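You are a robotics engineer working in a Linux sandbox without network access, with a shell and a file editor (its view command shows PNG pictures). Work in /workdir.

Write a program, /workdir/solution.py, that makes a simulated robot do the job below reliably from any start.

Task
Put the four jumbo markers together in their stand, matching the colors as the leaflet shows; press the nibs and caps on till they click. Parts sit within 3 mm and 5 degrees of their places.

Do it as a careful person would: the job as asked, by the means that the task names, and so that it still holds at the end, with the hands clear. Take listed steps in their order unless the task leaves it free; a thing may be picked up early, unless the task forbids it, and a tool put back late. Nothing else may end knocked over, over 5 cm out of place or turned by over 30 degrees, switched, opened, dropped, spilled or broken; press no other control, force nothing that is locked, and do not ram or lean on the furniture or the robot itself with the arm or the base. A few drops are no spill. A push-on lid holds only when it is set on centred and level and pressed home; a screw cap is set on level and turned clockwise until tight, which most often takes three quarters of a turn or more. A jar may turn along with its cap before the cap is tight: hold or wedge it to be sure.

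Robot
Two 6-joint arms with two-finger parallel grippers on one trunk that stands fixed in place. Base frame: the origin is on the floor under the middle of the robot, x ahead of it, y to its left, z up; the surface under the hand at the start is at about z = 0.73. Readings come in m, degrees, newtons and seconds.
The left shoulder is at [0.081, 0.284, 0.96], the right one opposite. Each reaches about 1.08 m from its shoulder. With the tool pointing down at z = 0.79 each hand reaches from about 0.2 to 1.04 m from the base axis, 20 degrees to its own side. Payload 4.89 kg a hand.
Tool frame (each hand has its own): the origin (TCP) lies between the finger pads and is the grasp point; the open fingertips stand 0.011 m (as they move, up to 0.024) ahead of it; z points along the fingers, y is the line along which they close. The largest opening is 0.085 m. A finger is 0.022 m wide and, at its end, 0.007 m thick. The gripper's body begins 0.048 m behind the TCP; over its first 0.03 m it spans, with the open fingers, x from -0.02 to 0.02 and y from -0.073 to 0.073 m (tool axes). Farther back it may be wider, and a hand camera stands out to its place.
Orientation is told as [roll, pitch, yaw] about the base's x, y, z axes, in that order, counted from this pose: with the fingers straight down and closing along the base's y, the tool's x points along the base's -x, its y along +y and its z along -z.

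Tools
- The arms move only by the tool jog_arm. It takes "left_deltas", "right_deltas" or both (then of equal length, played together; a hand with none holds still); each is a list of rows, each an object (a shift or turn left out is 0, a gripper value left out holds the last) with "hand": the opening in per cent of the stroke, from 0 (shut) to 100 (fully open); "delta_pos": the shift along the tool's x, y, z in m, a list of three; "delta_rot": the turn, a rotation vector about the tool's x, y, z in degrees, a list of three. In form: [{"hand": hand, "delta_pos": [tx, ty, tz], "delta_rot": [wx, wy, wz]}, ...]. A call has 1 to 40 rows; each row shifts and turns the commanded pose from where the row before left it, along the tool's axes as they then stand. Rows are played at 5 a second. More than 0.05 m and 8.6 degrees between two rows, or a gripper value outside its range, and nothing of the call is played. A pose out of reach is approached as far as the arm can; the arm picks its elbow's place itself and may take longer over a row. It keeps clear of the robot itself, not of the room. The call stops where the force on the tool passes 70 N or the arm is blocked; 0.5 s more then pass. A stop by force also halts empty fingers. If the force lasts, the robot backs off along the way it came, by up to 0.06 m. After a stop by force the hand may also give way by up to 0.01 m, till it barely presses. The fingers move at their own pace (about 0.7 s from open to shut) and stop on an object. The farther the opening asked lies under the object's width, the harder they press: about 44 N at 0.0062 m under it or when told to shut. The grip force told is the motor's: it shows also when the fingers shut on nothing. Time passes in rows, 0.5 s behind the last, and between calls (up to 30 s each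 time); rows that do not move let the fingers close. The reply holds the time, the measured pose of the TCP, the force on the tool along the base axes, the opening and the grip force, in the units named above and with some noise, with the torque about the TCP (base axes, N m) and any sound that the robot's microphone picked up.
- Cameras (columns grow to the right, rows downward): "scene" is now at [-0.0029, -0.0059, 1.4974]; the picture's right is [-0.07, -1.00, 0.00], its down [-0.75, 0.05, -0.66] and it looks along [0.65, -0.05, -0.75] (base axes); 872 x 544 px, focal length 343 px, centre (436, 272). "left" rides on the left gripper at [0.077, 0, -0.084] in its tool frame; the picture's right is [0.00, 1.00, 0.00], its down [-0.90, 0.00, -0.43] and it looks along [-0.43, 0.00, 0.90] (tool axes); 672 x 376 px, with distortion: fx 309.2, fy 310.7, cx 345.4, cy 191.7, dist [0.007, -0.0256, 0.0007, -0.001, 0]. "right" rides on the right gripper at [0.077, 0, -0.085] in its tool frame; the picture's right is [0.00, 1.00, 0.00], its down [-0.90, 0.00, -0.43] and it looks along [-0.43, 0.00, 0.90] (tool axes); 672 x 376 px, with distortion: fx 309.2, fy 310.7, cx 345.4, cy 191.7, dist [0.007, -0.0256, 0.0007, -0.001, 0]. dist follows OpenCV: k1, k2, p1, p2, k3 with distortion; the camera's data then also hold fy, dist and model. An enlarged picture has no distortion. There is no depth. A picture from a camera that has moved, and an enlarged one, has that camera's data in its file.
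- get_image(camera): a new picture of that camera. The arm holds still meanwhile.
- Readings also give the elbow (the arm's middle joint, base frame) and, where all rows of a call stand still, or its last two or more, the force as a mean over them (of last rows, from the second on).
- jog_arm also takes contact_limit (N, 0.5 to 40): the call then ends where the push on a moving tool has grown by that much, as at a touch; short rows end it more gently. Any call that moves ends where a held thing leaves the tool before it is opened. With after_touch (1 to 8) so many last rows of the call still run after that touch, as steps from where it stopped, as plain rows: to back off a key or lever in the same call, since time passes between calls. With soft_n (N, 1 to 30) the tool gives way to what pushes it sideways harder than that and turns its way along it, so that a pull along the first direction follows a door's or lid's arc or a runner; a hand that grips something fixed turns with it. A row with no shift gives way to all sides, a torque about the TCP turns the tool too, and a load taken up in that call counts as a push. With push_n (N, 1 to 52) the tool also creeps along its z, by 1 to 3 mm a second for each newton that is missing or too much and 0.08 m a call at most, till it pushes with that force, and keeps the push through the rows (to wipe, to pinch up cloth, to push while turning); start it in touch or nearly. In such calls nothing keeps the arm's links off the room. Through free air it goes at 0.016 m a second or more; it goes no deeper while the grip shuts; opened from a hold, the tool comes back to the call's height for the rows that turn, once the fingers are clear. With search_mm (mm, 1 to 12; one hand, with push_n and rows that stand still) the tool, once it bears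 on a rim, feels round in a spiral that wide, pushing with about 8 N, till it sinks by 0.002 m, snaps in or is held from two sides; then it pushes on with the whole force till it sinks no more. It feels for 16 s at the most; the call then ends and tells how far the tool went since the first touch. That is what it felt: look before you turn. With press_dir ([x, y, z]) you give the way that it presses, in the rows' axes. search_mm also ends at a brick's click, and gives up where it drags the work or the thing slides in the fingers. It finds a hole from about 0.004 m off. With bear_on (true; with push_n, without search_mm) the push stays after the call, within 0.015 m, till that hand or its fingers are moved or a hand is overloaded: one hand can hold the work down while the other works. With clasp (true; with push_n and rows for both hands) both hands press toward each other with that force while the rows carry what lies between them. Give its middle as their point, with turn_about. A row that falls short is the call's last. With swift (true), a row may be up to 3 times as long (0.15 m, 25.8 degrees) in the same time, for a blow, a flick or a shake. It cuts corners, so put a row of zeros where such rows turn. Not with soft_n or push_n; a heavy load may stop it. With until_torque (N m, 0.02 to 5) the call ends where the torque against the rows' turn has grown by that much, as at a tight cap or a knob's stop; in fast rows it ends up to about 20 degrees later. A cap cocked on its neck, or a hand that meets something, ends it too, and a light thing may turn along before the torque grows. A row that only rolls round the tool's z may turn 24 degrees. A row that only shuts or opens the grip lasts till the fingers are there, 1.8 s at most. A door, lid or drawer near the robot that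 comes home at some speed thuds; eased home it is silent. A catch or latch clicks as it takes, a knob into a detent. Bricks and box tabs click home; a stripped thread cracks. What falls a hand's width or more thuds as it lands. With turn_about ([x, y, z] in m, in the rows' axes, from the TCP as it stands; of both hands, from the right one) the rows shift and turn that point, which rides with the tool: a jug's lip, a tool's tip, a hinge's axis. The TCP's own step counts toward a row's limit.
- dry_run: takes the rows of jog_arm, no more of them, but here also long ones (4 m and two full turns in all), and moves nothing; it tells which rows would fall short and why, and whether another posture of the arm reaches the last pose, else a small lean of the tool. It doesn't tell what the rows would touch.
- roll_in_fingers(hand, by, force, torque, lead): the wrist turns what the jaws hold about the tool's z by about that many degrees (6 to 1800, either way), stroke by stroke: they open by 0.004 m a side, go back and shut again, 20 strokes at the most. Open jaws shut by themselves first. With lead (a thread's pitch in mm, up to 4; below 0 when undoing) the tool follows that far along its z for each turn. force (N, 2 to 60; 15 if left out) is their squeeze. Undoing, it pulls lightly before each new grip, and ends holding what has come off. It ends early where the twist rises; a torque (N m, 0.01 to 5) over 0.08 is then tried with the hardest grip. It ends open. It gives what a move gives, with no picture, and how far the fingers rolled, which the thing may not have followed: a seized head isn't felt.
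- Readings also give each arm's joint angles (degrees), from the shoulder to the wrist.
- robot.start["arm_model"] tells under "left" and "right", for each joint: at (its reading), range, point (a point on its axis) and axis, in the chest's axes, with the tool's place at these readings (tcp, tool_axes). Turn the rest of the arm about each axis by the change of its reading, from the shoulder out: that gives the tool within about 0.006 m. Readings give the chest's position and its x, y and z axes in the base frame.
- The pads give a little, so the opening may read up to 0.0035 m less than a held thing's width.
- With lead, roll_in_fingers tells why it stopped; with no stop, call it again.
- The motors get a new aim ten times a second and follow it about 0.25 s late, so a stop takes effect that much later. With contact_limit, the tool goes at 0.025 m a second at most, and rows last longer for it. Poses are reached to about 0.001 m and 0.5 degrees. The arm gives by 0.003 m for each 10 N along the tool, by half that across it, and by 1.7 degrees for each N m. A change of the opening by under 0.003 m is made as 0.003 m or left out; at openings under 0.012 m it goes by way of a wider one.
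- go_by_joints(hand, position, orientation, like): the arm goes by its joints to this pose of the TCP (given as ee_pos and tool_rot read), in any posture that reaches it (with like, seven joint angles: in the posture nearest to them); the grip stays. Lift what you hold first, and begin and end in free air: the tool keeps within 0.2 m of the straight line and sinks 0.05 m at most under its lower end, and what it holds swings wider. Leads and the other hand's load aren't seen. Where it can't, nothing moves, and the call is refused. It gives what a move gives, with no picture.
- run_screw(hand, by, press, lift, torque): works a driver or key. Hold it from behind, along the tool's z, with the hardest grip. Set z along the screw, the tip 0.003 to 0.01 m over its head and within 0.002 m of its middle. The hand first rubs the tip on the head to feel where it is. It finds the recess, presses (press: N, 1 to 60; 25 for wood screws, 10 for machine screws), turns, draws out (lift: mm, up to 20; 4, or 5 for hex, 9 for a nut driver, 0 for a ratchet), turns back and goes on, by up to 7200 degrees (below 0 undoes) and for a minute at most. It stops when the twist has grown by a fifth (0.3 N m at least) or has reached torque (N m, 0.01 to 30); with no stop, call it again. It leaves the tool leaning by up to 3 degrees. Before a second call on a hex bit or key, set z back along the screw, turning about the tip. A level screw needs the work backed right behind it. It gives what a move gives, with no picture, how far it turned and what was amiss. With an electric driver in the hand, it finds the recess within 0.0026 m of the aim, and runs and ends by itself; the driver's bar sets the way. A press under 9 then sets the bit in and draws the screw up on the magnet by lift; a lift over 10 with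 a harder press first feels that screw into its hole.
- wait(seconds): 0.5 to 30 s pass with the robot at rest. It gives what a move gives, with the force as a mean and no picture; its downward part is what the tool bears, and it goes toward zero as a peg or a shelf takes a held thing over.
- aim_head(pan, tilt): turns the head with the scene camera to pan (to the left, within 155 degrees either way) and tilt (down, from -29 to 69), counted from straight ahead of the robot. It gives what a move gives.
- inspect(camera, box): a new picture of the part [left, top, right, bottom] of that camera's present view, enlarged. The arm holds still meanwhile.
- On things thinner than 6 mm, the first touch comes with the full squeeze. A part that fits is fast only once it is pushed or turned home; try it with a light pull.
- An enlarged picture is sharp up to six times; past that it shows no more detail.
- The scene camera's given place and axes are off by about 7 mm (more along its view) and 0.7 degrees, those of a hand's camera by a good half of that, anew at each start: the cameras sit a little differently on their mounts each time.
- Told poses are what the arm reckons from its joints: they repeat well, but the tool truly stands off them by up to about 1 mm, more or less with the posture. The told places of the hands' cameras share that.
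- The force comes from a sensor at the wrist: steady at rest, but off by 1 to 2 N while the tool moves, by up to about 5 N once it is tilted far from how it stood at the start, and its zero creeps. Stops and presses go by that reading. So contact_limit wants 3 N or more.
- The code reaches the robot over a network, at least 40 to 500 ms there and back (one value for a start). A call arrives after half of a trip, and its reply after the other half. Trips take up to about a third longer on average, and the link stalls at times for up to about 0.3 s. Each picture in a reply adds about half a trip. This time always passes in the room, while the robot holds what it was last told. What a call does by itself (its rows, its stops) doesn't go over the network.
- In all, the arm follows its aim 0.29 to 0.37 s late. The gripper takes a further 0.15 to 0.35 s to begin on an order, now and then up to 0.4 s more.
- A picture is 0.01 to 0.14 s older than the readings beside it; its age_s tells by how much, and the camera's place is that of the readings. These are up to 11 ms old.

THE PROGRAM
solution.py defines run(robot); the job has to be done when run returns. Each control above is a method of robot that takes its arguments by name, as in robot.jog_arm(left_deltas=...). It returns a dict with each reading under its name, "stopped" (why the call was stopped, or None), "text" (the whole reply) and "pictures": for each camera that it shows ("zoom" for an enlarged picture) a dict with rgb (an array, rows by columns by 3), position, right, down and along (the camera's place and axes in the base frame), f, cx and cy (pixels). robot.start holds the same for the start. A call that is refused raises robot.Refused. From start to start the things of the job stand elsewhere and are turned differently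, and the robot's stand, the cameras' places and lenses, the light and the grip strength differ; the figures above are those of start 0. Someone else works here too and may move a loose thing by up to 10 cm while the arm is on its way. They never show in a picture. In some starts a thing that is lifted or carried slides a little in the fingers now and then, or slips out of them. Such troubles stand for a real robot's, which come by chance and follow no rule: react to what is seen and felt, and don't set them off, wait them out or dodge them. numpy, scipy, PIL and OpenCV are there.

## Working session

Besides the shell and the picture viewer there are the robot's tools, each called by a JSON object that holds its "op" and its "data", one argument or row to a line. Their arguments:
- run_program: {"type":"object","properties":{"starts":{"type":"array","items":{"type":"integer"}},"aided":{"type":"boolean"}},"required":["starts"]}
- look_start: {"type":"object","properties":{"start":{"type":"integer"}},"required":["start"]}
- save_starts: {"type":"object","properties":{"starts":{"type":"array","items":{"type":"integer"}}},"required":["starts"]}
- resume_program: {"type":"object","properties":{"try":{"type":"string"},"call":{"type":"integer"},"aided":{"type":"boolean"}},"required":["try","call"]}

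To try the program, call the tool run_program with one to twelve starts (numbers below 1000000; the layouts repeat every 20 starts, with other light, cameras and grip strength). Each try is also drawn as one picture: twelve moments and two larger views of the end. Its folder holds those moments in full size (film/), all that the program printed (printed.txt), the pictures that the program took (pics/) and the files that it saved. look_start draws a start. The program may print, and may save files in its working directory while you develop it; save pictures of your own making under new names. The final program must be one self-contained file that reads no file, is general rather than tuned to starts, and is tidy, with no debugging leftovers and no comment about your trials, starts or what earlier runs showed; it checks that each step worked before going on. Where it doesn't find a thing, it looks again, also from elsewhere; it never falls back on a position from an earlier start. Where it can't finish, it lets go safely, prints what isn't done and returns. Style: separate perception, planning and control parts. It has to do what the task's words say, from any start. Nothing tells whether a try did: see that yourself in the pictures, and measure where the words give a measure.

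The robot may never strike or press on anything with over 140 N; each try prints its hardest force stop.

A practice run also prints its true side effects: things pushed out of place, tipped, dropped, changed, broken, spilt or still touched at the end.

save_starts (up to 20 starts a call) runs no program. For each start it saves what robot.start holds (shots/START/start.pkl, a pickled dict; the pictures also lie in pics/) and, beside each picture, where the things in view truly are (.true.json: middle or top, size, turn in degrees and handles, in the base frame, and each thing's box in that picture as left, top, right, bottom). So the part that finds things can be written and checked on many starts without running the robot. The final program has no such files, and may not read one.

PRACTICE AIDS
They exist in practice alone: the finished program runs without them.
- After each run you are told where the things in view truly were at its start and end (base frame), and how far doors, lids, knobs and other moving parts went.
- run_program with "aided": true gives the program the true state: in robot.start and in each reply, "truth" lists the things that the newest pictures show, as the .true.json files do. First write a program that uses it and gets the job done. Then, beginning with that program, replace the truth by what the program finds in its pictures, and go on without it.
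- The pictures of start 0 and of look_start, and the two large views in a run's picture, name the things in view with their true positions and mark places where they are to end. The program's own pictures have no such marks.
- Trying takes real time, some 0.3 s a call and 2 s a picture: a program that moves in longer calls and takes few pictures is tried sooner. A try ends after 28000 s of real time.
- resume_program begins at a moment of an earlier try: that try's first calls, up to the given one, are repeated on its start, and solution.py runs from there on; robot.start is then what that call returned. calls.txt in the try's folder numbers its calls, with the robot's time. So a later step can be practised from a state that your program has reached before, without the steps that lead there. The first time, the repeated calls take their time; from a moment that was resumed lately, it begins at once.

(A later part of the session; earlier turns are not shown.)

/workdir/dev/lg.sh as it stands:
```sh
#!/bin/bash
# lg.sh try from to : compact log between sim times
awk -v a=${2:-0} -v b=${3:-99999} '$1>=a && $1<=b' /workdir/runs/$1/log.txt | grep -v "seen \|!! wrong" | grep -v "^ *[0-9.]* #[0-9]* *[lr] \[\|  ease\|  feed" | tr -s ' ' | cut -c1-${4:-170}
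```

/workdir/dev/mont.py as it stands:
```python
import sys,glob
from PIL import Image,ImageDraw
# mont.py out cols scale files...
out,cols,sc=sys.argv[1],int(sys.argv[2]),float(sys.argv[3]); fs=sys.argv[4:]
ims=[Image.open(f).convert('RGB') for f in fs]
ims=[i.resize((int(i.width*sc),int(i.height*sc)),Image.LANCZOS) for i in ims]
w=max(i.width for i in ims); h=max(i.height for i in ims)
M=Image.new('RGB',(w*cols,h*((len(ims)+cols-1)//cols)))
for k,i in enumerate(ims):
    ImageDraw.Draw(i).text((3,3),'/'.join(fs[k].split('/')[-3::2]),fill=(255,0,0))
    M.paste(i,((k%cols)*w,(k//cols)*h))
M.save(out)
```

{"op": "run_program", "data": {
  "starts": [220,222,225,226,228,229,233,234,235,236,237,238],
  "aided": true
}}

```text
start 220: the program ran to its end; ended at 1321 s after 929 calls; force stops 0; side effects: none; picture: runs/016_start220/film.png
truly, at the start (base frame, m): pink jumbo barrel middle [0.735, 0.278, 0.789], turned -90.0 degrees; pink ink core middle [0.735, -0.324, 0.791], turned -90.0 degrees; yellow jumbo barrel middle [0.735, 0.166, 0.789], turned -90.0 degrees; yellow ink core middle [0.735, -0.156, 0.791], turned -90.0 degrees; green jumbo barrel middle [0.735, 0.334, 0.789], turned -90.0 degrees; green ink core middle [0.735, -0.268, 0.791], turned -90.0 degrees; blue jumbo barrel middle [0.735, 0.222, 0.789], turned -90.0 degrees; blue ink core middle [0.735, -0.212, 0.791], turned -90.0 degrees; pink jumbo nib middle [0.64, 0.355, 0.757], turned 17.0 degrees; pink jumbo cap middle [0.661, -0.18, 0.757], turned 69.0 degrees; yellow jumbo nib middle [0.51, 0.252, 0.757], turned 63.0 degrees; yellow jumbo cap middle [0.684, -0.268, 0.757], turned 82.0 degrees; green jumbo nib middle [0.858, 0.325, 0.74], turned -158.0 degrees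; green jumbo cap middle [0.677, -0.422, 0.74], turned 51.0 degrees; blue jumbo nib middle [0.685, 0.399, 0.74], turned 63.0 degrees; blue jumbo cap middle [0.697, -0.232, 0.757], turned 78.0 degrees
truly, at the end (base frame, m): pink jumbo barrel middle [0.665, 0.09, 0.794], turned -90.0 degrees; yellow jumbo barrel middle [0.664, 0.034, 0.794], turned -90.0 degrees; yellow ink core middle [0.664, 0.035, 0.804], turned -90.0 degrees; green jumbo barrel middle [0.665, -0.022, 0.794], turned -90.0 degrees; blue jumbo barrel middle [0.665, -0.078, 0.794], turned -90.0 degrees; blue ink core middle [0.665, -0.078, 0.804], turned -87.0 degrees; pink jumbo nib middle [0.665, 0.09, 0.854], turned -33.0 degrees; pink jumbo cap middle [0.665, 0.09, 0.872], turned -171.0 degrees; yellow jumbo nib middle [0.664, 0.034, 0.854], turned 170.0 degrees; yellow jumbo cap middle [0.664, 0.034, 0.871], turned 179.0 degrees; green jumbo nib middle [0.665, -0.022, 0.854], turned 124.0 degrees; green jumbo cap middle [0.665, -0.022, 0.871], turned -180.0 degrees; blue jumbo nib middle [0.665, -0.078, 0.854], turned -150.0 degrees; blue jumbo cap middle [0.665, -0.078, 0.871], turned -174.0 degrees
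All four markers are put together.

start 222: the program ran to its end; ended at 2036 s after 1128 calls; force stops 0; side effects: none; picture: runs/016_start222/film.png
truly, at the start (base frame, m): pink jumbo barrel middle [0.585, 0.278, 0.789], turned -90.0 degrees; pink ink core middle [0.585, -0.324, 0.791], turned -90.0 degrees; yellow jumbo barrel middle [0.585, 0.166, 0.789], turned -90.0 degrees; yellow ink core middle [0.585, -0.156, 0.791], turned -90.0 degrees; green jumbo barrel middle [0.585, 0.334, 0.789], turned -90.0 degrees; green ink core middle [0.585, -0.268, 0.791], turned -90.0 degrees; blue jumbo barrel middle [0.585, 0.222, 0.789], turned -90.0 degrees; blue ink core middle [0.585, -0.212, 0.791], turned -90.0 degrees; pink jumbo nib middle [0.529, 0.423, 0.74], turned -109.0 degrees; pink jumbo cap middle [0.524, -0.146, 0.757], turned 76.0 degrees; yellow jumbo nib middle [0.355, 0.088, 0.757], turned -119.0 degrees; yellow jumbo cap middle [0.405, -0.386, 0.74], turned 34.0 degrees; green jumbo nib middle [0.414, 0.316, 0.757], turned 77.0 degrees; green jumbo cap middle [0.374, -0.25, 0.757], turned 95.0 degrees; blue jumbo nib middle [0.629, 0.226, 0.757], turned 115.0 degrees; blue jumbo cap middle [0.633, -0.248, 0.757], turned -31.0 degrees
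truly, at the end (base frame, m): pink jumbo barrel middle [0.516, 0.089, 0.794], turned -78.0 degrees; yellow jumbo barrel middle [0.515, 0.033, 0.794], turned -88.0 degrees; green jumbo barrel middle [0.515, -0.024, 0.794], turned -91.0 degrees; blue jumbo barrel middle [0.515, -0.08, 0.794], turned -91.0 degrees; pink jumbo nib middle [0.516, 0.089, 0.854], turned 180.0 degrees; pink jumbo cap middle [0.516, 0.089, 0.871], turned -170.0 degrees; yellow jumbo nib middle [0.515, 0.033, 0.854], turned 104.0 degrees; yellow jumbo cap middle [0.515, 0.033, 0.871], turned 135.0 degrees; green jumbo nib middle [0.515, -0.024, 0.854], turned -172.0 degrees; green jumbo cap middle [0.515, -0.024, 0.871], turned -168.0 degrees; blue jumbo nib middle [0.515, -0.08, 0.854], turned -170.0 degrees; blue jumbo cap middle [0.515, -0.08, 0.872], turned 167.0 degrees
yellow nib: it slipped out of the fingers
pink cap: it catches on its marker
yellow cap: it isn't where it was seen before
All four markers are put together.

start 225: the program ran to its end; ended at 1653 s after 910 calls; force stops 0; side effects: none; picture: runs/016_start225/film.png
truly, at the start (base frame, m): pink jumbo barrel middle [0.585, 0.178, 0.789], turned -90.0 degrees; pink ink core middle [0.585, -0.424, 0.791], turned -90.0 degrees; yellow jumbo barrel middle [0.585, 0.066, 0.789], turned -90.0 degrees; yellow ink core middle [0.585, -0.256, 0.791], turned -90.0 degrees; green jumbo barrel middle [0.585, 0.234, 0.789], turned -90.0 degrees; green ink core middle [0.585, -0.368, 0.791], turned -90.0 degrees; blue jumbo barrel middle [0.585, 0.122, 0.789], turned -90.0 degrees; blue ink core middle [0.585, -0.312, 0.791], turned -90.0 degrees; pink jumbo nib middle [0.42, 0.321, 0.74],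 turned -139.0 degrees; pink jumbo cap middle [0.437, -0.012, 0.757], turned -13.0 degrees; yellow jumbo nib middle [0.366, -0.231, 0.757], turned 126.0 degrees; yellow jumbo cap middle [0.583, -0.496, 0.74], turned -115.0 degrees; green jumbo nib middle [0.529, 0.096, 0.757], turned 37.0 degrees; green jumbo cap middle [0.636, -0.548, 0.74], turned 139.0 degrees; blue jumbo nib middle [0.496, 0.304, 0.74], turned 2.0 degrees; blue jumbo cap middle [0.378, -0.421, 0.757], turned -7.0 degrees
truly, at the end (base frame, m): pink jumbo barrel middle [0.515, -0.011, 0.794], turned -90.0 degrees; yellow jumbo barrel middle [0.515, -0.067, 0.794], turned -88.0 degrees; green jumbo barrel middle [0.515, -0.123, 0.794], turned -90.0 degrees; blue jumbo barrel middle [0.515, -0.179, 0.794], turned -90.0 degrees; pink jumbo nib middle [0.515, -0.011, 0.854], turned -180.0 degrees; pink jumbo cap middle [0.515, -0.011, 0.871], turned 166.0 degrees; yellow jumbo nib middle [0.515, -0.067, 0.854], turned -172.0 degrees; yellow jumbo cap middle [0.515, -0.067, 0.871], turned 102.0 degrees; green jumbo nib middle [0.515, -0.123, 0.854], turned -171.0 degrees; green jumbo cap middle [0.515, -0.123, 0.871], turned 92.0 degrees; blue jumbo nib middle [0.515, -0.179, 0.854], turned 179.0 degrees; blue jumbo cap middle [0.515, -0.179, 0.871], turned 169.0 degrees
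All four markers are put together.

start 226: the program ran to its end; ended at 1624 s after 908 calls; force stops 0; side effects: none; picture: runs/016_start226/film.png
truly, at the start (base frame, m): pink jumbo barrel middle [0.635, 0.178, 0.789], turned -90.0 degrees; pink ink core middle [0.635, -0.424, 0.791], turned -90.0 degrees; yellow jumbo barrel middle [0.635, 0.066, 0.789], turned -90.0 degrees; yellow ink core middle [0.635, -0.256, 0.791], turned -90.0 degrees; green jumbo barrel middle [0.635, 0.234, 0.789], turned -90.0 degrees; green ink core middle [0.635, -0.368, 0.791], turned -90.0 degrees; blue jumbo barrel middle [0.635, 0.122, 0.789], turned -90.0 degrees; blue ink core middle [0.635, -0.312, 0.791], turned -90.0 degrees; pink jumbo nib middle [0.585, 0.24, 0.757], turned -158.0 degrees; pink jumbo cap middle [0.481, -0.222, 0.757], turned -31.0 degrees; yellow jumbo nib middle [0.427, -0.199, 0.757], turned -78.0 degrees; yellow jumbo cap middle [0.674, -0.49, 0.74], turned -92.0 degrees; green jumbo nib middle [0.575, 0.093, 0.757], turned -121.0 degrees; green jumbo cap middle [0.528, -0.37, 0.757], turned -46.0 degrees; blue jumbo nib middle [0.553, 0.258, 0.757], turned -42.0 degrees; blue jumbo cap middle [0.559, -0.511, 0.74], turned 95.0 degrees
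truly, at the end (base frame, m): pink jumbo barrel middle [0.566, -0.01, 0.794], turned -90.0 degrees; yellow jumbo barrel middle [0.566, -0.066, 0.794], turned -90.0 degrees; yellow ink core middle [0.565, -0.066, 0.804], turned -90.0 degrees; green jumbo barrel middle [0.565, -0.122, 0.794], turned -90.0 degrees; blue jumbo barrel middle [0.565, -0.178, 0.794], turned -90.0 degrees; blue ink core middle [0.565, -0.179, 0.804], turned -135.0 degrees; pink jumbo nib middle [0.566, -0.01, 0.854], turned -179.0 degrees; pink jumbo cap middle [0.566, -0.01, 0.871], turned 165.0 degrees; yellow jumbo nib middle [0.566, -0.066, 0.854], turned 171.0 degrees; yellow jumbo cap middle [0.566, -0.066, 0.871], turned 45.0 degrees; green jumbo nib middle [0.565, -0.122, 0.854], turned 169.0 degrees; green jumbo cap middle [0.565, -0.122, 0.871], turned 166.0 degrees; blue jumbo nib middle [0.565, -0.178, 0.854], turned 170.0 degrees; blue jumbo cap middle [0.565, -0.178, 0.871], turned 180.0 degrees
All four markers are put together.

start 228: the program ran to its end; ended at 1272 s after 875 calls; force stops 0; side effects: none; picture: runs/016_start228/film.png
truly, at the start (base frame, m): pink jumbo barrel middle [0.585, 0.178, 0.789], turned -90.0 degrees; pink ink core middle [0.585, -0.424, 0.791], turned -90.0 degrees; yellow jumbo barrel middle [0.585, 0.066, 0.789], turned -90.0 degrees; yellow ink core middle [0.585, -0.256, 0.791], turned -90.0 degrees; green jumbo barrel middle [0.585, 0.234, 0.789], turned -90.0 degrees; green ink core middle [0.585, -0.368, 0.791], turned -90.0 degrees; blue jumbo barrel middle [0.585, 0.122, 0.789], turned -90.0 degrees; blue ink core middle [0.585, -0.312, 0.791], turned -90.0 degrees; pink jumbo nib middle [0.536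, 0.127, 0.757], turned -98.0 degrees; pink jumbo cap middle [0.532, -0.248, 0.757], turned -107.0 degrees; yellow jumbo nib middle [0.401, 0.009, 0.757], turned -162.0 degrees; yellow jumbo cap middle [0.407, -0.408, 0.757], turned -54.0 degrees; green jumbo nib middle [0.413, 0.106, 0.757], turned 50.0 degrees; green jumbo cap middle [0.48, -0.508, 0.74], turned 45.0 degrees; blue jumbo nib middle [0.429, 0.223, 0.757], turned -37.0 degrees; blue jumbo cap middle [0.359, -0.312, 0.757], turned -97.0 degrees
truly, at the end (base frame, m): pink jumbo barrel middle [0.516, -0.012, 0.794], turned -89.0 degrees; yellow jumbo barrel middle [0.515, -0.067, 0.794], turned -90.0 degrees; green jumbo barrel middle [0.515, -0.123, 0.794], turned -93.0 degrees; blue jumbo barrel middle [0.515, -0.179, 0.794], turned -91.0 degrees; pink jumbo nib middle [0.516, -0.012, 0.854], turned 165.0 degrees; pink jumbo cap middle [0.516, -0.012, 0.871], turned -136.0 degrees; yellow jumbo nib middle [0.515, -0.067, 0.854], turned 172.0 degrees; yellow jumbo cap middle [0.515, -0.067, 0.871], turned 169.0 degrees; green jumbo nib middle [0.515, -0.123, 0.854], turned -94.0 degrees; green jumbo cap middle [0.515, -0.123, 0.871], turned 180.0 degrees; blue jumbo nib middle [0.515, -0.179, 0.854], turned 170.0 degrees; blue jumbo cap middle [0.515, -0.179, 0.871], turned 166.0 degrees
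pink cap: it isn't where it was seen before
All four markers are put together.

start 229: the program ran to its end; ended at 1241 s after 840 calls; force stops 0; side effects: none; picture: runs/016_start229/film.png
truly, at the start (base frame, m): pink jumbo barrel middle [0.685, 0.228, 0.789], turned -90.0 degrees; pink ink core middle [0.685, -0.374, 0.791], turned -90.0 degrees; yellow jumbo barrel middle [0.685, 0.116, 0.789], turned -90.0 degrees; yellow ink core middle [0.685, -0.206, 0.791], turned -90.0 degrees; green jumbo barrel middle [0.685, 0.284, 0.789], turned -90.0 degrees; green ink core middle [0.685, -0.318, 0.791], turned -90.0 degrees; blue jumbo barrel middle [0.685, 0.172, 0.789], turned -90.0 degrees; blue ink core middle [0.685, -0.262, 0.791], turned -90.0 degrees; pink jumbo nib middle [0.69, 0.425, 0.74], turned -72.0 degrees; pink jumbo cap middle [0.636, -0.219, 0.757], turned 37.0 degrees; yellow jumbo nib middle [0.554, -0.029, 0.757], turned -63.0 degrees; yellow jumbo cap middle [0.584, -0.398, 0.757], turned 42.0 degrees; green jumbo nib middle [0.592, 0.246, 0.757], turned -6.0 degrees; green jumbo cap middle [0.632, -0.408, 0.757], turned -81.0 degrees; blue jumbo nib middle [0.612, 0.193, 0.757], turned -32.0 degrees; blue jumbo cap middle [0.737, -0.338, 0.757], turned 92.0 degrees
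truly, at the end (base frame, m): pink jumbo barrel middle [0.616, 0.039, 0.794], turned -90.0 degrees; yellow jumbo barrel middle [0.616, -0.017, 0.794], turned -90.0 degrees; yellow ink core middle [0.616, -0.016, 0.804], turned -86.0 degrees; green jumbo barrel middle [0.615, -0.073, 0.794], turned -90.0 degrees; green ink core middle [0.614, -0.073, 0.804], turned -90.0 degrees; blue jumbo barrel middle [0.615, -0.128, 0.794], turned -90.0 degrees; blue ink core middle [0.615, -0.129, 0.804], turned -76.0 degrees; pink jumbo nib middle [0.616, 0.039, 0.854], turned 63.0 degrees; pink jumbo cap middle [0.616, 0.039, 0.871], turned -170.0 degrees; yellow jumbo nib middle [0.616, -0.017, 0.854], turned 121.0 degrees; yellow jumbo cap middle [0.616, -0.017, 0.871], turned -167.0 degrees; green jumbo nib middle [0.615, -0.073, 0.854], turned -171.0 degrees; green jumbo cap middle [0.615, -0.073, 0.871], turned 163.0 degrees; blue jumbo nib middle [0.615, -0.128, 0.854], turned 172.0 degrees; blue jumbo cap middle [0.615, -0.128, 0.871], turned -168.0 degrees
All four markers are put together.

start 233: the program ran to its end; ended at 1204 s after 797 calls; force stops 0; side effects: none; picture: runs/016_start233/film.png
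truly, at the start (base frame, m): pink jumbo barrel middle [0.685, 0.278, 0.789], turned -90.0 degrees; pink ink core middle [0.685, -0.324, 0.791], turned -90.0 degrees; yellow jumbo barrel middle [0.685, 0.166, 0.789], turned -90.0 degrees; yellow ink core middle [0.685, -0.156, 0.791], turned -90.0 degrees; green jumbo barrel middle [0.685, 0.334, 0.789], turned -90.0 degrees; green ink core middle [0.685, -0.268, 0.791], turned -90.0 degrees; blue jumbo barrel middle [0.685, 0.222, 0.789], turned -90.0 degrees; blue ink core middle [0.685, -0.212, 0.791], turned -90.0 degrees; pink jumbo nib middle [0.514, 0.216, 0.757], turned 162.0 degrees; pink jumbo cap middle [0.558, 0.077, 0.757], turned 2.0 degrees; yellow jumbo nib middle [0.592, 0.182, 0.757], turned 101.0 degrees; yellow jumbo cap middle [0.498, -0.292, 0.757], turned -68.0 degrees; green jumbo nib middle [0.575, 0.306, 0.757], turned -100.0 degrees; green jumbo cap middle [0.702, -0.397, 0.74], turned -48.0 degrees; blue jumbo nib middle [0.717, 0.237, 0.757], turned -117.0 degrees; blue jumbo cap middle [0.627, -0.416, 0.74], turned 138.0 degrees
truly, at the end (base frame, m): pink jumbo barrel middle [0.616, 0.089, 0.794], turned -81.0 degrees; yellow jumbo barrel middle [0.615, 0.032, 0.794], turned -91.0 degrees; yellow ink core middle [0.615, 0.032, 0.804], turned -91.0 degrees; green jumbo barrel middle [0.615, -0.023, 0.794], turned -90.0 degrees; blue jumbo barrel middle [0.614, -0.079, 0.794], turned -90.0 degrees; blue ink core middle [0.614, -0.08, 0.804], turned -91.0 degrees; pink jumbo nib middle [0.616, 0.089, 0.854], turned -172.0 degrees; pink jumbo cap middle [0.616, 0.089, 0.871], turned 165.0 degrees; yellow jumbo nib middle [0.615, 0.032, 0.854], turned -172.0 degrees; yellow jumbo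 cap middle [0.615, 0.032, 0.871], turned -105.0 degrees; green jumbo nib middle [0.615, -0.023, 0.854], turned 170.0 degrees; green jumbo cap middle [0.615, -0.023, 0.871], turned -102.0 degrees; blue jumbo nib middle [0.719, 0.236, 0.757], turned -29.0 degrees; blue jumbo cap middle [0.627, -0.416, 0.74], turned 138.0 degrees
blue nib: the fingers have no room to take it
blue nib: the fingers have no room to take it
blue nib: the fingers have no room to take it
blue nib: the fingers have no room to take it
blue nib: the fingers have no room to take it
blue nib: the fingers have no room to take it
yellow cap: it isn't where it was seen before
Not done: blue nib, blue cap.

start 234: the program ran to its end; ended at 1317 s after 809 calls; force stops 0; side effects: none; picture: runs/016_start234/film.png
truly, at the start (base frame, m): pink jumbo barrel middle [0.735, 0.178, 0.789], turned -90.0 degrees; pink ink core middle [0.735, -0.424, 0.791], turned -90.0 degrees; yellow jumbo barrel middle [0.735, 0.066, 0.789], turned -90.0 degrees; yellow ink core middle [0.735, -0.256, 0.791], turned -90.0 degrees; green jumbo barrel middle [0.735, 0.234, 0.789], turned -90.0 degrees; green ink core middle [0.735, -0.368, 0.791], turned -90.0 degrees; blue jumbo barrel middle [0.735, 0.122, 0.789], turned -90.0 degrees; blue ink core middle [0.735, -0.312, 0.791], turned -90.0 degrees; pink jumbo nib middle [0.554, 0.11, 0.757], turned 19.0 degrees; pink jumbo cap middle [0.579, -0.24, 0.757], turned 9.0 degrees; yellow jumbo nib middle [0.521, 0.248, 0.757], turned 13.0 degrees; yellow jumbo cap middle [0.549, -0.416, 0.757], turned 25.0 degrees; green jumbo nib middle [0.825, 0.183, 0.74], turned -81.0 degrees; green jumbo cap middle [0.682, -0.4, 0.757], turned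 90.0 degrees; blue jumbo nib middle [0.656, 0.316, 0.74], turned 93.0 degrees; blue jumbo cap middle [0.52, -0.459, 0.757], turned 32.0 degrees
truly, at the end (base frame, m): pink jumbo barrel middle [0.666, -0.011, 0.794], turned -90.0 degrees; yellow jumbo barrel middle [0.666, -0.067, 0.794], turned -90.0 degrees; yellow ink core middle [0.666, -0.067, 0.804], turned -90.0 degrees; green jumbo barrel middle [0.665, -0.124, 0.794], turned -90.0 degrees; blue jumbo barrel middle [0.666, -0.179, 0.794], turned -90.0 degrees; blue ink core middle [0.666, -0.179, 0.804], turned -91.0 degrees; pink jumbo nib middle [0.666, -0.011, 0.854], turned 172.0 degrees; pink jumbo cap middle [0.666, -0.011, 0.871], turned 165.0 degrees; yellow jumbo nib middle [0.666, -0.067, 0.854], turned 171.0 degrees; yellow jumbo cap middle [0.666, -0.067, 0.871], turned 168.0 degrees; green jumbo nib middle [0.665, -0.124, 0.854], turned 152.0 degrees; green jumbo cap middle [0.665, -0.124, 0.871], turned -179.0 degrees; blue jumbo nib middle [0.666, -0.179, 0.854], turned -179.0 degrees; blue jumbo cap middle [0.666, -0.179, 0.871], turned -166.0 degrees
All four markers are put together.

start 235: the program ran to its end; ended at 1203 s after 839 calls; force stops 0; side effects: none; picture: runs/016_start235/film.png
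truly, at the start (base frame, m): pink jumbo barrel middle [0.635, 0.178, 0.789], turned -90.0 degrees; pink ink core middle [0.635, -0.424, 0.791], turned -90.0 degrees; yellow jumbo barrel middle [0.635, 0.066, 0.789], turned -90.0 degrees; yellow ink core middle [0.635, -0.256, 0.791], turned -90.0 degrees; green jumbo barrel middle [0.635, 0.234, 0.789], turned -90.0 degrees; green ink core middle [0.635, -0.368, 0.791], turned -90.0 degrees; blue jumbo barrel middle [0.635, 0.122, 0.789], turned -90.0 degrees; blue ink core middle [0.635, -0.312, 0.791], turned -90.0 degrees; pink jumbo nib middle [0.54, 0.301, 0.74], turned -45.0 degrees; pink jumbo cap middle [0.503, -0.208, 0.757], turned 100.0 degrees; yellow jumbo nib middle [0.454, -0.098, 0.757], turned -42.0 degrees; yellow jumbo cap middle [0.582, -0.314, 0.757], turned 25.0 degrees; green jumbo nib middle [0.486, 0.321, 0.74], turned -19.0 degrees; green jumbo cap middle [0.596, -0.417, 0.757], turned -141.0 degrees; blue jumbo nib middle [0.466, 0.127, 0.757], turned -134.0 degrees; blue jumbo cap middle [0.537, -0.415, 0.757], turned -88.0 degrees
truly, at the end (base frame, m): pink jumbo barrel middle [0.564, -0.011, 0.794], turned -90.0 degrees; yellow jumbo barrel middle [0.565, -0.067, 0.794], turned -87.0 degrees; green jumbo barrel middle [0.565, -0.122, 0.794], turned -90.0 degrees; blue jumbo barrel middle [0.565, -0.178, 0.794], turned -90.0 degrees; pink jumbo nib middle [0.564, -0.011, 0.854], turned 180.0 degrees; pink jumbo cap middle [0.564, -0.011, 0.871], turned -180.0 degrees; yellow jumbo nib middle [0.565, -0.067, 0.854], turned 169.0 degrees; yellow jumbo cap middle [0.565, -0.067, 0.871], turned -168.0 degrees; green jumbo nib middle [0.565, -0.122, 0.854], turned 180.0 degrees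; green jumbo cap middle [0.565, -0.122, 0.871], turned 170.0 degrees; blue jumbo nib middle [0.565, -0.178, 0.854], turned 169.0 degrees; blue jumbo cap middle [0.565, -0.178, 0.871], turned 165.0 degrees
All four markers are put together.

start 236: the program ran to its end; ended at 1166 s after 827 calls; force stops 0; side effects: none; picture: runs/016_start236/film.png
truly, at the start (base frame, m): pink jumbo barrel middle [0.635, 0.228, 0.789], turned -90.0 degrees; pink ink core middle [0.635, -0.374, 0.791], turned -90.0 degrees; yellow jumbo barrel middle [0.635, 0.116, 0.789], turned -90.0 degrees; yellow ink core middle [0.635, -0.206, 0.791], turned -90.0 degrees; green jumbo barrel middle [0.635, 0.284, 0.789], turned -90.0 degrees; green ink core middle [0.635, -0.318, 0.791], turned -90.0 degrees; blue jumbo barrel middle [0.635, 0.172, 0.789], turned -90.0 degrees; blue ink core middle [0.635, -0.262, 0.791], turned -90.0 degrees; pink jumbo nib middle [0.685, 0.302, 0.757], turned 74.0 degrees; pink jumbo cap middle [0.433, -0.183, 0.757], turned -118.0 degrees; yellow jumbo nib middle [0.423, 0.279, 0.757], turned 68.0 degrees; yellow jumbo cap middle [0.439, -0.323, 0.757], turned 45.0 degrees; green jumbo nib middle [0.534, 0.352, 0.74], turned 158.0 degrees; green jumbo cap middle [0.426, -0.365, 0.757], turned -117.0 degrees; blue jumbo nib middle [0.667, 0.21, 0.757], turned 123.0 degrees; blue jumbo cap middle [0.554, -0.279, 0.757], turned -46.0 degrees
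truly, at the end (base frame, m): pink jumbo barrel middle [0.566, 0.038, 0.794], turned -90.0 degrees; yellow jumbo barrel middle [0.565, -0.017, 0.794], turned -90.0 degrees; green jumbo barrel middle [0.566, -0.073, 0.794], turned -90.0 degrees; blue jumbo barrel middle [0.566, -0.13, 0.794], turned -91.0 degrees; pink jumbo nib middle [0.566, 0.038, 0.854], turned -171.0 degrees; pink jumbo cap middle [0.566, 0.038, 0.871], turned 165.0 degrees; yellow jumbo nib middle [0.565, -0.017, 0.854], turned -173.0 degrees; yellow jumbo cap middle [0.565, -0.017, 0.871], turned -172.0 degrees; green jumbo nib middle [0.566, -0.073, 0.854], turned 169.0 degrees; green jumbo cap middle [0.566, -0.073, 0.871], turned 167.0 degrees; blue jumbo nib middle [0.566, -0.13, 0.854], turned 153.0 degrees; blue jumbo cap middle [0.566, -0.13, 0.871], turned 168.0 degrees
All four markers are put together.

start 237: the program ran to its end; ended at 1330 s after 968 calls; force stops 0; side effects: none; picture: runs/016_start237/film.png
truly, at the start (base frame, m): pink jumbo barrel middle [0.635, 0.278, 0.789], turned -90.0 degrees; pink ink core middle [0.635, -0.324, 0.791], turned -90.0 degrees; yellow jumbo barrel middle [0.635, 0.166, 0.789], turned -90.0 degrees; yellow ink core middle [0.635, -0.156, 0.791], turned -90.0 degrees; green jumbo barrel middle [0.635, 0.334, 0.789], turned -90.0 degrees; green ink core middle [0.635, -0.268, 0.791], turned -90.0 degrees; blue jumbo barrel middle [0.635, 0.222, 0.789], turned -90.0 degrees; blue ink core middle [0.635, -0.212, 0.791], turned -90.0 degrees; pink jumbo nib middle [0.511, 0.417, 0.74], turned -92.0 degrees; pink jumbo cap middle [0.456, -0.158, 0.757], turned -164.0 degrees; yellow jumbo nib middle [0.463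, 0.056, 0.757], turned 62.0 degrees; yellow jumbo cap middle [0.585, -0.407, 0.74], turned -115.0 degrees; green jumbo nib middle [0.588, 0.241, 0.757], turned 160.0 degrees; green jumbo cap middle [0.572, -0.335, 0.757], turned 65.0 degrees; blue jumbo nib middle [0.429, 0.395, 0.74], turned 93.0 degrees; blue jumbo cap middle [0.477, -0.39, 0.74], turned -100.0 degrees
truly, at the end (base frame, m): pink jumbo barrel middle [0.565, 0.09, 0.794], turned -91.0 degrees; yellow jumbo barrel middle [0.565, 0.033, 0.794], turned -90.0 degrees; yellow ink core middle [0.738, 0.031, 0.735], turned -176.0 degrees; green jumbo barrel middle [0.566, -0.023, 0.794], turned -90.0 degrees; blue jumbo barrel middle [0.566, -0.078, 0.794], turned -90.0 degrees; pink jumbo nib middle [0.565, 0.09, 0.854], turned -50.0 degrees; pink jumbo cap middle [0.565, 0.09, 0.871], turned 164.0 degrees; yellow jumbo nib middle [0.465, 0.055, 0.757], turned -27.0 degrees; yellow jumbo cap middle [0.585, -0.407, 0.74], turned -115.0 degrees; green jumbo nib middle [0.566, -0.023, 0.854], turned -178.0 degrees; green jumbo cap middle [0.566, -0.023, 0.871], turned -164.0 degrees; blue jumbo nib middle [0.566, -0.078, 0.854], turned -76.0 degrees; blue jumbo cap middle [0.566, -0.078, 0.871], turned -156.0 degrees
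yellow core: it slipped out of the fingers
yellow core: it isn't where it was seen before
yellow core: it isn't where it was seen before
yellow core: it isn't where it was seen before
yellow core: it isn't where it was seen before
yellow core: it isn't where it was seen before
pink nib: it isn't where it was seen before
Not done: yellow core, yellow nib, yellow cap.

start 238: the program ran to its end; ended at 1786 s after 1213 calls; force stops 0; side effects: none; picture: runs/016_start238/film.png
truly, at the start (base frame, m): pink jumbo barrel middle [0.635, 0.228, 0.789], turned -90.0 degrees; pink ink core middle [0.635, -0.374, 0.791], turned -90.0 degrees; yellow jumbo barrel middle [0.635, 0.116, 0.789], turned -90.0 degrees; yellow ink core middle [0.635, -0.206, 0.791], turned -90.0 degrees; green jumbo barrel middle [0.635, 0.284, 0.789], turned -90.0 degrees; green ink core middle [0.635, -0.318, 0.791], turned -90.0 degrees; blue jumbo barrel middle [0.635, 0.172, 0.789], turned -90.0 degrees; blue ink core middle [0.635, -0.262, 0.791], turned -90.0 degrees; pink jumbo nib middle [0.671, 0.165, 0.757], turned 30.0 degrees; pink jumbo cap middle [0.422, 0.018, 0.757], turned -20.0 degrees; yellow jumbo nib middle [0.576, 0.113, 0.757], turned 6.0 degrees; yellow jumbo cap middle [0.561, -0.394, 0.757], turned 47.0 degrees; green jumbo nib middle [0.564, 0.35, 0.74], turned 169.0 degrees; green jumbo cap middle [0.66, -0.463, 0.74], turned 148.0 degrees; blue jumbo nib middle [0.552, 0.246, 0.757], turned -8.0 degrees; blue jumbo cap middle [0.577, -0.464, 0.74], turned 73.0 degrees
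truly, at the end (base frame, m): pink jumbo barrel middle [0.566, 0.039, 0.794], turned -90.0 degrees; yellow jumbo barrel middle [0.566, -0.018, 0.794], turned -91.0 degrees; yellow ink core middle [0.565, -0.018, 0.804], turned -91.0 degrees; green jumbo barrel middle [0.566, -0.073, 0.794], turned -88.0 degrees; blue jumbo barrel middle [0.566, -0.129, 0.794], turned -90.0 degrees; blue ink core middle [0.566, -0.129, 0.804], turned -93.0 degrees; pink jumbo nib middle [0.566, 0.039, 0.854], turned -104.0 degrees; pink jumbo cap middle [0.566, 0.039, 0.871], turned 165.0 degrees; yellow jumbo nib middle [0.566, -0.018, 0.854], turned 129.0 degrees; yellow jumbo cap middle [0.566, -0.018, 0.871], turned -168.0 degrees; green jumbo nib middle [0.566, -0.073, 0.854], turned 152.0 degrees; green jumbo cap middle [0.566, -0.073, 0.871], turned -180.0 degrees; blue jumbo nib middle [0.566, -0.129, 0.854], turned 170.0 degrees; blue jumbo cap middle [0.566, -0.129, 0.871], turned -180.0 degrees
pink nib: it slipped out of the fingers
yellow nib: it catches on its marker
All four markers are put together.
```

```bash
cd /workdir
dev/lg.sh 016_start237 0 9999 150 | awk '/== yellow core 0/,/== pink nib 0/' | grep -v "^ *$" | head -70
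```

```text
 294.0 #219 == yellow core 0
 298.7 #222 pick right w 10 play 14 h 80 yaw -0 tilt 0 roll 0.0
 298.7 #223 refine 223 [ 70.7 -160.6 -29.7] az -95 lean 0.0 moved [-0.6 -0.9 0.3] 1.00 err [0.2 0.3 0.7] tilt 0
 309.5 #229 picked w 10.5 g 39
 311.3 #231 SETBACK it slipped out of the fingers
 314.0 #232 == green core 0
 318.4 #235 pick right w 10 play 14 h 80 yaw -0 tilt 0 roll 0.0
 318.4 #236 refine 236 [ 71.2 -272.7 -29.7] az -62 lean 0.1 moved [-0.6 -0.5 0.3] 1.00 err [0.1 0.2 0.7] tilt 0
 329.1 #242 picked w 10.5 g 38
 332.6 #245 held 245 foot change [ 0.2 -0.3 0.1] axis [-0.2 0.1 -0. ] 0.96 err [-0.4 0.4 0.8] tilt 0
 334.5 #247 target 247 [ -0.6 -28.5 60.2] change [-0. -1.8 0.7] lean [-0.6 -0.6] 0.81
 360.8 #264 seating 261 [ -0.2 -27.7 0. ] lean [-0.4 0. ] proud 0.29 true (0.0, 0)
 360.8 #264 == blue core 0
 365.4 #267 pick right w 10 play 14 h 80 yaw -0 tilt 0 roll 0.0
 365.4 #268 refine 268 [ 70.9 -216.6 -29.6] az -57 lean 0.1 moved [-0.4 -0.7 0.4] 1.00 err [0.1 0.3 0.7] tilt 0
 373.4 #272 picked w 10.5 g 38
 375.4 #275 held 275 foot change [ 0.2 0.5 -0.2] axis [-0.2 -0.4 -0. ] 0.96 err [ 0.3 -0.1 0.7] tilt 1
 377.3 #277 target 277 [ 0.2 -83.1 60.2] change [-0.3 -0.8 0.9] lean [0. 0.6] 0.81
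 404.1 #294 seating 291 [ 0.3 -83.5 -0.2] lean [0.2 0.5] proud 0.32 true (0.0, 0)
 404.1 #294 == yellow core 1
 408.2 #300 seating 297 [-0.3 28.2 -0.1] lean [-0.3 -0.2] proud None true (-69.0, 90)
 463.5 #345 orient yellow core [157.2 62.5 43.4] az 30 lean 171.9 0.17 err [-9.7 39.1 42.2] tilt 90 
 467.0 #346 == yellow core 2
 473.2 #352 seating 349 [-0.2 28.1 -0.9] lean [-0.3 -0.4] proud None true (-69.0, 90)
 510.9 #383 orient yellow core [154.5 67.2 46.7] az 16 lean 172.1 0.16 err [-11.9 42.3 45.5] tilt 90 
 514.4 #384 == yellow core 3
 520.6 #390 seating 387 [-0.5 28.1 -0.7] lean [-0.5 -0.4] proud None true (-69.0, 90)
 560.0 #421 orient yellow core [158.1 51.9 42.5] az 61 lean 167.0 0.16 err [-9.4 34. 41.9] tilt 90 
 563.7 #422 == yellow core 4
 568.5 #428 seating 425 [-0.7 28.4 -0.9] lean [-0.3 -0.6] proud None true (-69.0, 90)
 606.4 #459 orient yellow core [168.5 68.8 -41.8] az 176 lean 5.7 0.17 err [-8.1 42.6 44.3] tilt 90 
 609.8 #460 == yellow core 5
 615.6 #466 seating 463 [-0.2 28.3 -1. ] lean [-0.2 -0.4] proud None true (-69.0, 90)
 653.0 #497 orient yellow core [153.7 74.2 40.1] az -73 lean 179.5 0.06 err [-18.4 47.4 38.5] tilt 90 
 656.6 #498 == pink nib 0
```

```bash
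cd /workdir; dev/lg.sh 016_start222 0 9999 150 | awk '/== yellow nib 0/,/== green nib 0/' | head -30; echo ...; dev/lg.sh 016_start222 0 9999 150 | awk '/== yellow nib 1/,/== pink cap 0/' | head -20;  echo ...;  dev/lg.sh 016_start222 0 9999 150 | awk '/== pink cap 0/,/== yellow cap 0/' | head -50
```

```text
 696.4 #385 == yellow nib 0
 707.1 #391 orient yellow nib [-146.9 102.5 -19.6] az -120 lean 90.0 1.00 err [-0.6 0.3 -0.2] tilt 90 
 715.0 #394 pick left w 20 play 14 h 12 yaw 0 tilt -45 roll 0.0
 715.0 #395 refine 395 [-146.9 102.5 -19.3] az -119 lean 90.1 moved [ 0. -0.1 0.2] 0.99 err [-0.5 0.2 0. ] tilt 90
 728.7 #401 picked w 19.5 g 44
 731.1 #403 SETBACK it slipped out of the fingers
 734.2 #404 == green nib 0
...
 987.0 #544 == yellow nib 1
 996.0 #550 seating 547 [-0.7 27.4 0.2] lean [-0.3 -0.6] proud None true (-97.0, 90)
1005.6 #556 orient yellow nib [-104.4 93.6 -19.5] az -144 lean 90.3 0.97 err [ 0.2 0.1 -0.2] tilt 90 
1013.5 #559 pick left w 20 play 14 h 12 yaw 0 tilt -45 roll 0.0
1013.5 #560 refine 560 [-104.3 93.5 -19.2] az -145 lean 90.7 moved [ 0.1 -0. 0.2] 0.99 err [ 0.3 0.1 -0.1] tilt 90
1027.3 #566 picked w 19.5 g 44
1034.0 #569 held 569 foot change [-0.7 0.1 -0. ] axis [ 1.3 0. -0. ] 0.88 err [-0.6 -0.1 -0.1] tilt 1
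1036.9 #571 target 571 [-1. 26.8 60.2] change [-0.1 0. -0. ] lean [-1. -1.5] 0.83
1080.4 #596 seating 593 [-0.5 27.3 0.2] lean [ 0.8 -0.6] proud 1.64 true (1.0, 0)
1080.4 #596 top press
1122.7 #620 seating 617 [-0.2 27.6 -0. ] lean [ 0.2 -0. ] proud 0.56 true (-0.0, 0)
1122.7 #620 == pink cap 0
...
1122.7 #620 == pink cap 0
1138.7 #628 orient pink cap [ 14.3 -136.5 -20.3] az -101 lean 90.0 0.86 err [-0.6 -2.1 -0.9] tilt 90 [(625, 'foot', 0.72), (628, 'head', 0.2)]
1148.9 #631 pick right w 20 play 14 h 18 yaw 0 tilt -45 roll 0.0
1148.9 #632 refine 632 [ 14.5 -134.9 -20.5] az -101 lean 89.8 moved [ 0.1 1.7 -0.1] 0.93 err [-0.5 -0.4 -1. ] tilt 90
1162.5 #638 picked w 19.5 g 44
1169.4 #641 held 641 foot change [0.7 0.1 0.2] axis [-1.3 -0.3 -0. ] 0.85 err [ 0.4 0.2 -0.1] tilt 180
1172.1 #643 target 643 [ 0.6 83.6 82.9] change [ 0.1 -0.5 0.2] lean [0.5 0.1] 0.98
1194.3 #656 rim [-3.7 -5.3 0. ] foot [ 1.1 84.6 99.2]
1212.9 #667 rim [3.1 3.7 0. ] foot [ 0.3 83.3 99.2]
1235.0 #680 rim [1.9 3.5 0. ] foot [ 0.5 83.8 99. ]
1257.0 #693 rim [0.9 3. 0. ] foot [ 1.6 84.2 99.2]
1279.1 #706 rim [0.4 1.6 0. ] foot [ 1.8 85.2 99.1]
1294.1 #716 held 716 foot change [-0.4 -0.1 2.4] axis [-0.2 -0.1 -0. ] 0.98 err [1.5 0.1 0.1] tilt 178
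1297.0 #718 target 718 [ 0.8 83.8 82.7] change [ 0.2 0.3 -0.2] lean [0.6 0.1] 0.98
1315.5 #729 rim [2.9 8.5 0. ] foot [ 1.2 83.7 101.2]
1337.5 #742 rim [-0.5 -3.5 0. ] foot [ 0.6 85.5 101.6]
1357.8 #754 rim [ 1.9 -5.3 0. ] foot [ 1.5 84.5 101.5]
1379.9 #767 rim [7.8 1. 0. ] foot [ 1.8 84.1 101.4]
1400.2 #779 rim [2. 0.9 0. ] foot [ 2.2 83.6 101.6]
1415.2 #789 held 789 foot change [-0. -0.2 0.1] axis [-0.5 0.1 -0. ] 0.94 err [ 0.1 -0.4 0.2] tilt 178
1417.9 #791 target 791 [ 0.6 83.9 82.7] change [-0.2 0.1 -0. ] lean [0.8 0.1] 0.98
1441.8 #805 rim [-4.6 4. 0. ] foot [ 1.3 84.3 101.4]
1467.3 #820 rim [1.7 5.4 0. ] foot [ 0.1 84.1 101.5]
1491.1 #834 rim [ 3.6 -2.3 0. ] foot [ 1.5 85.5 101.6]
1513.1 #847 rim [ 0.8 -6.6 0. ] foot [ 1.1 85.6 101.3]
1536.9 #861 rim [ 4.6 -4.2 0. ] foot [ 0.8 83.7 101.3]
1551.4 #869 SETBACK it catches on its marker
1578.2 #880 laid down
1578.2 #880 == yellow cap 0
```

```bash
cd /workdir/runs; ls 016_start237 | grep "o_03[0-8]" | tr '\n' ' '; python ../dev/mont.py /tmp/m.png 2 0.95 016_start222/o_0625_orient.jpg 016_start222/o_0628_orient.jpg 016_start222/o_0632_ready.jpg 016_start222/o_0641_held.jpg 016_start237/o_0342_orient.jpg 016_start237/o_0345_orient.jpg; awk '$1>=408 && $1<=464' 016_start237/log.txt | tr -s ' ' | cut -c1-150
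```

```text
o_0300_seating.jpg o_0303_seen.jpg o_0306_seen.jpg o_0311_seen.jpg o_0314_seen.jpg o_0319_seen.jpg o_0322_seen.jpg o_0325_seen.jpg o_0328_seen.jpg o_0333_seen.jpg o_0336_seen.jpg o_0339_seen.jpg o_0342_orient.jpg o_0342_seen.jpg o_0345_orient.jpg o_0345_seen.jpg o_0349_seating.jpg o_0352_seating.jpg o_0355_seen.jpg o_0358_seen.jpg o_0363_seen.jpg o_0366_seen.jpg o_0371_seen.jpg o_0374_seen.jpg o_0377_seen.jpg o_0380_orient.jpg o_0380_seen.jpg o_0383_orient.jpg o_0383_seen.jpg o_0387_seating.jpg  408.2 #300 seating 297 [-0.3 28.2 -0.1] lean [-0.3 -0.2] proud None true (-69.0, 90)
 411.6 #303 seen 303 pca 1.00; yca 0.94; yni 0.95; gca 0.92; bca 0.87
 414.6 #306 seen 306 pca 1.00; yca 1.00; yni 0.80; gca 1.00; gni 0.88; bca 0.95
 420.5 #311 seen 311 yca 0.62; gni 0.90
 420.5 #311 !! wrong cap yellow [-105.8 41.9 -30.1] az 156 lean 1.3 err [-125.6 455. 24.3] tilt 90
 423.5 #314 seen 314 pca 1.00; yni 1.00
 430.1 #319 seen 319 yca 0.93; gca 1.00
 433.1 #322 seen 322 pca 1.00; yca 1.00; gca 0.98; bca 1.00
 436.8 #325 seen 325 yni 0.94
 440.4 #328 seen 328 yca 1.00; gca 0.92; bca 1.00
 447.0 #333 seen 333 yco 0.63; gni 0.86
 447.0 #333 !! wrong core yellow [157. 109.1 -47. ] az -178 lean 0.3 err [-15.2 82.6 39.3] tilt 90
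 449.9 #336 seen 336 pni 0.98; gni 0.59
 449.9 #336 !! wrong nib green [ 22. 236.9 -20. ] az -22 lean 90.0 err [22. -9.8 0.3] tilt 90
 453.5 #339 seen 339 yco 0.84; gni 0.83
 453.5 #339 !! wrong core yellow [153.5 70.7 -47.1] az 116 lean 0.2 err [-18.8 44.3 39.3] tilt 90
 463.5 #345 seen 342 
 463.5 #345 seen 345 
 463.5 #345 orient yellow core [157.2 62.5 43.4] az 30 lean 171.9 0.17 err [-9.7 39.1 42.2] tilt 90 
 463.5 #345 SETBACK it isn't where it was seen before
```

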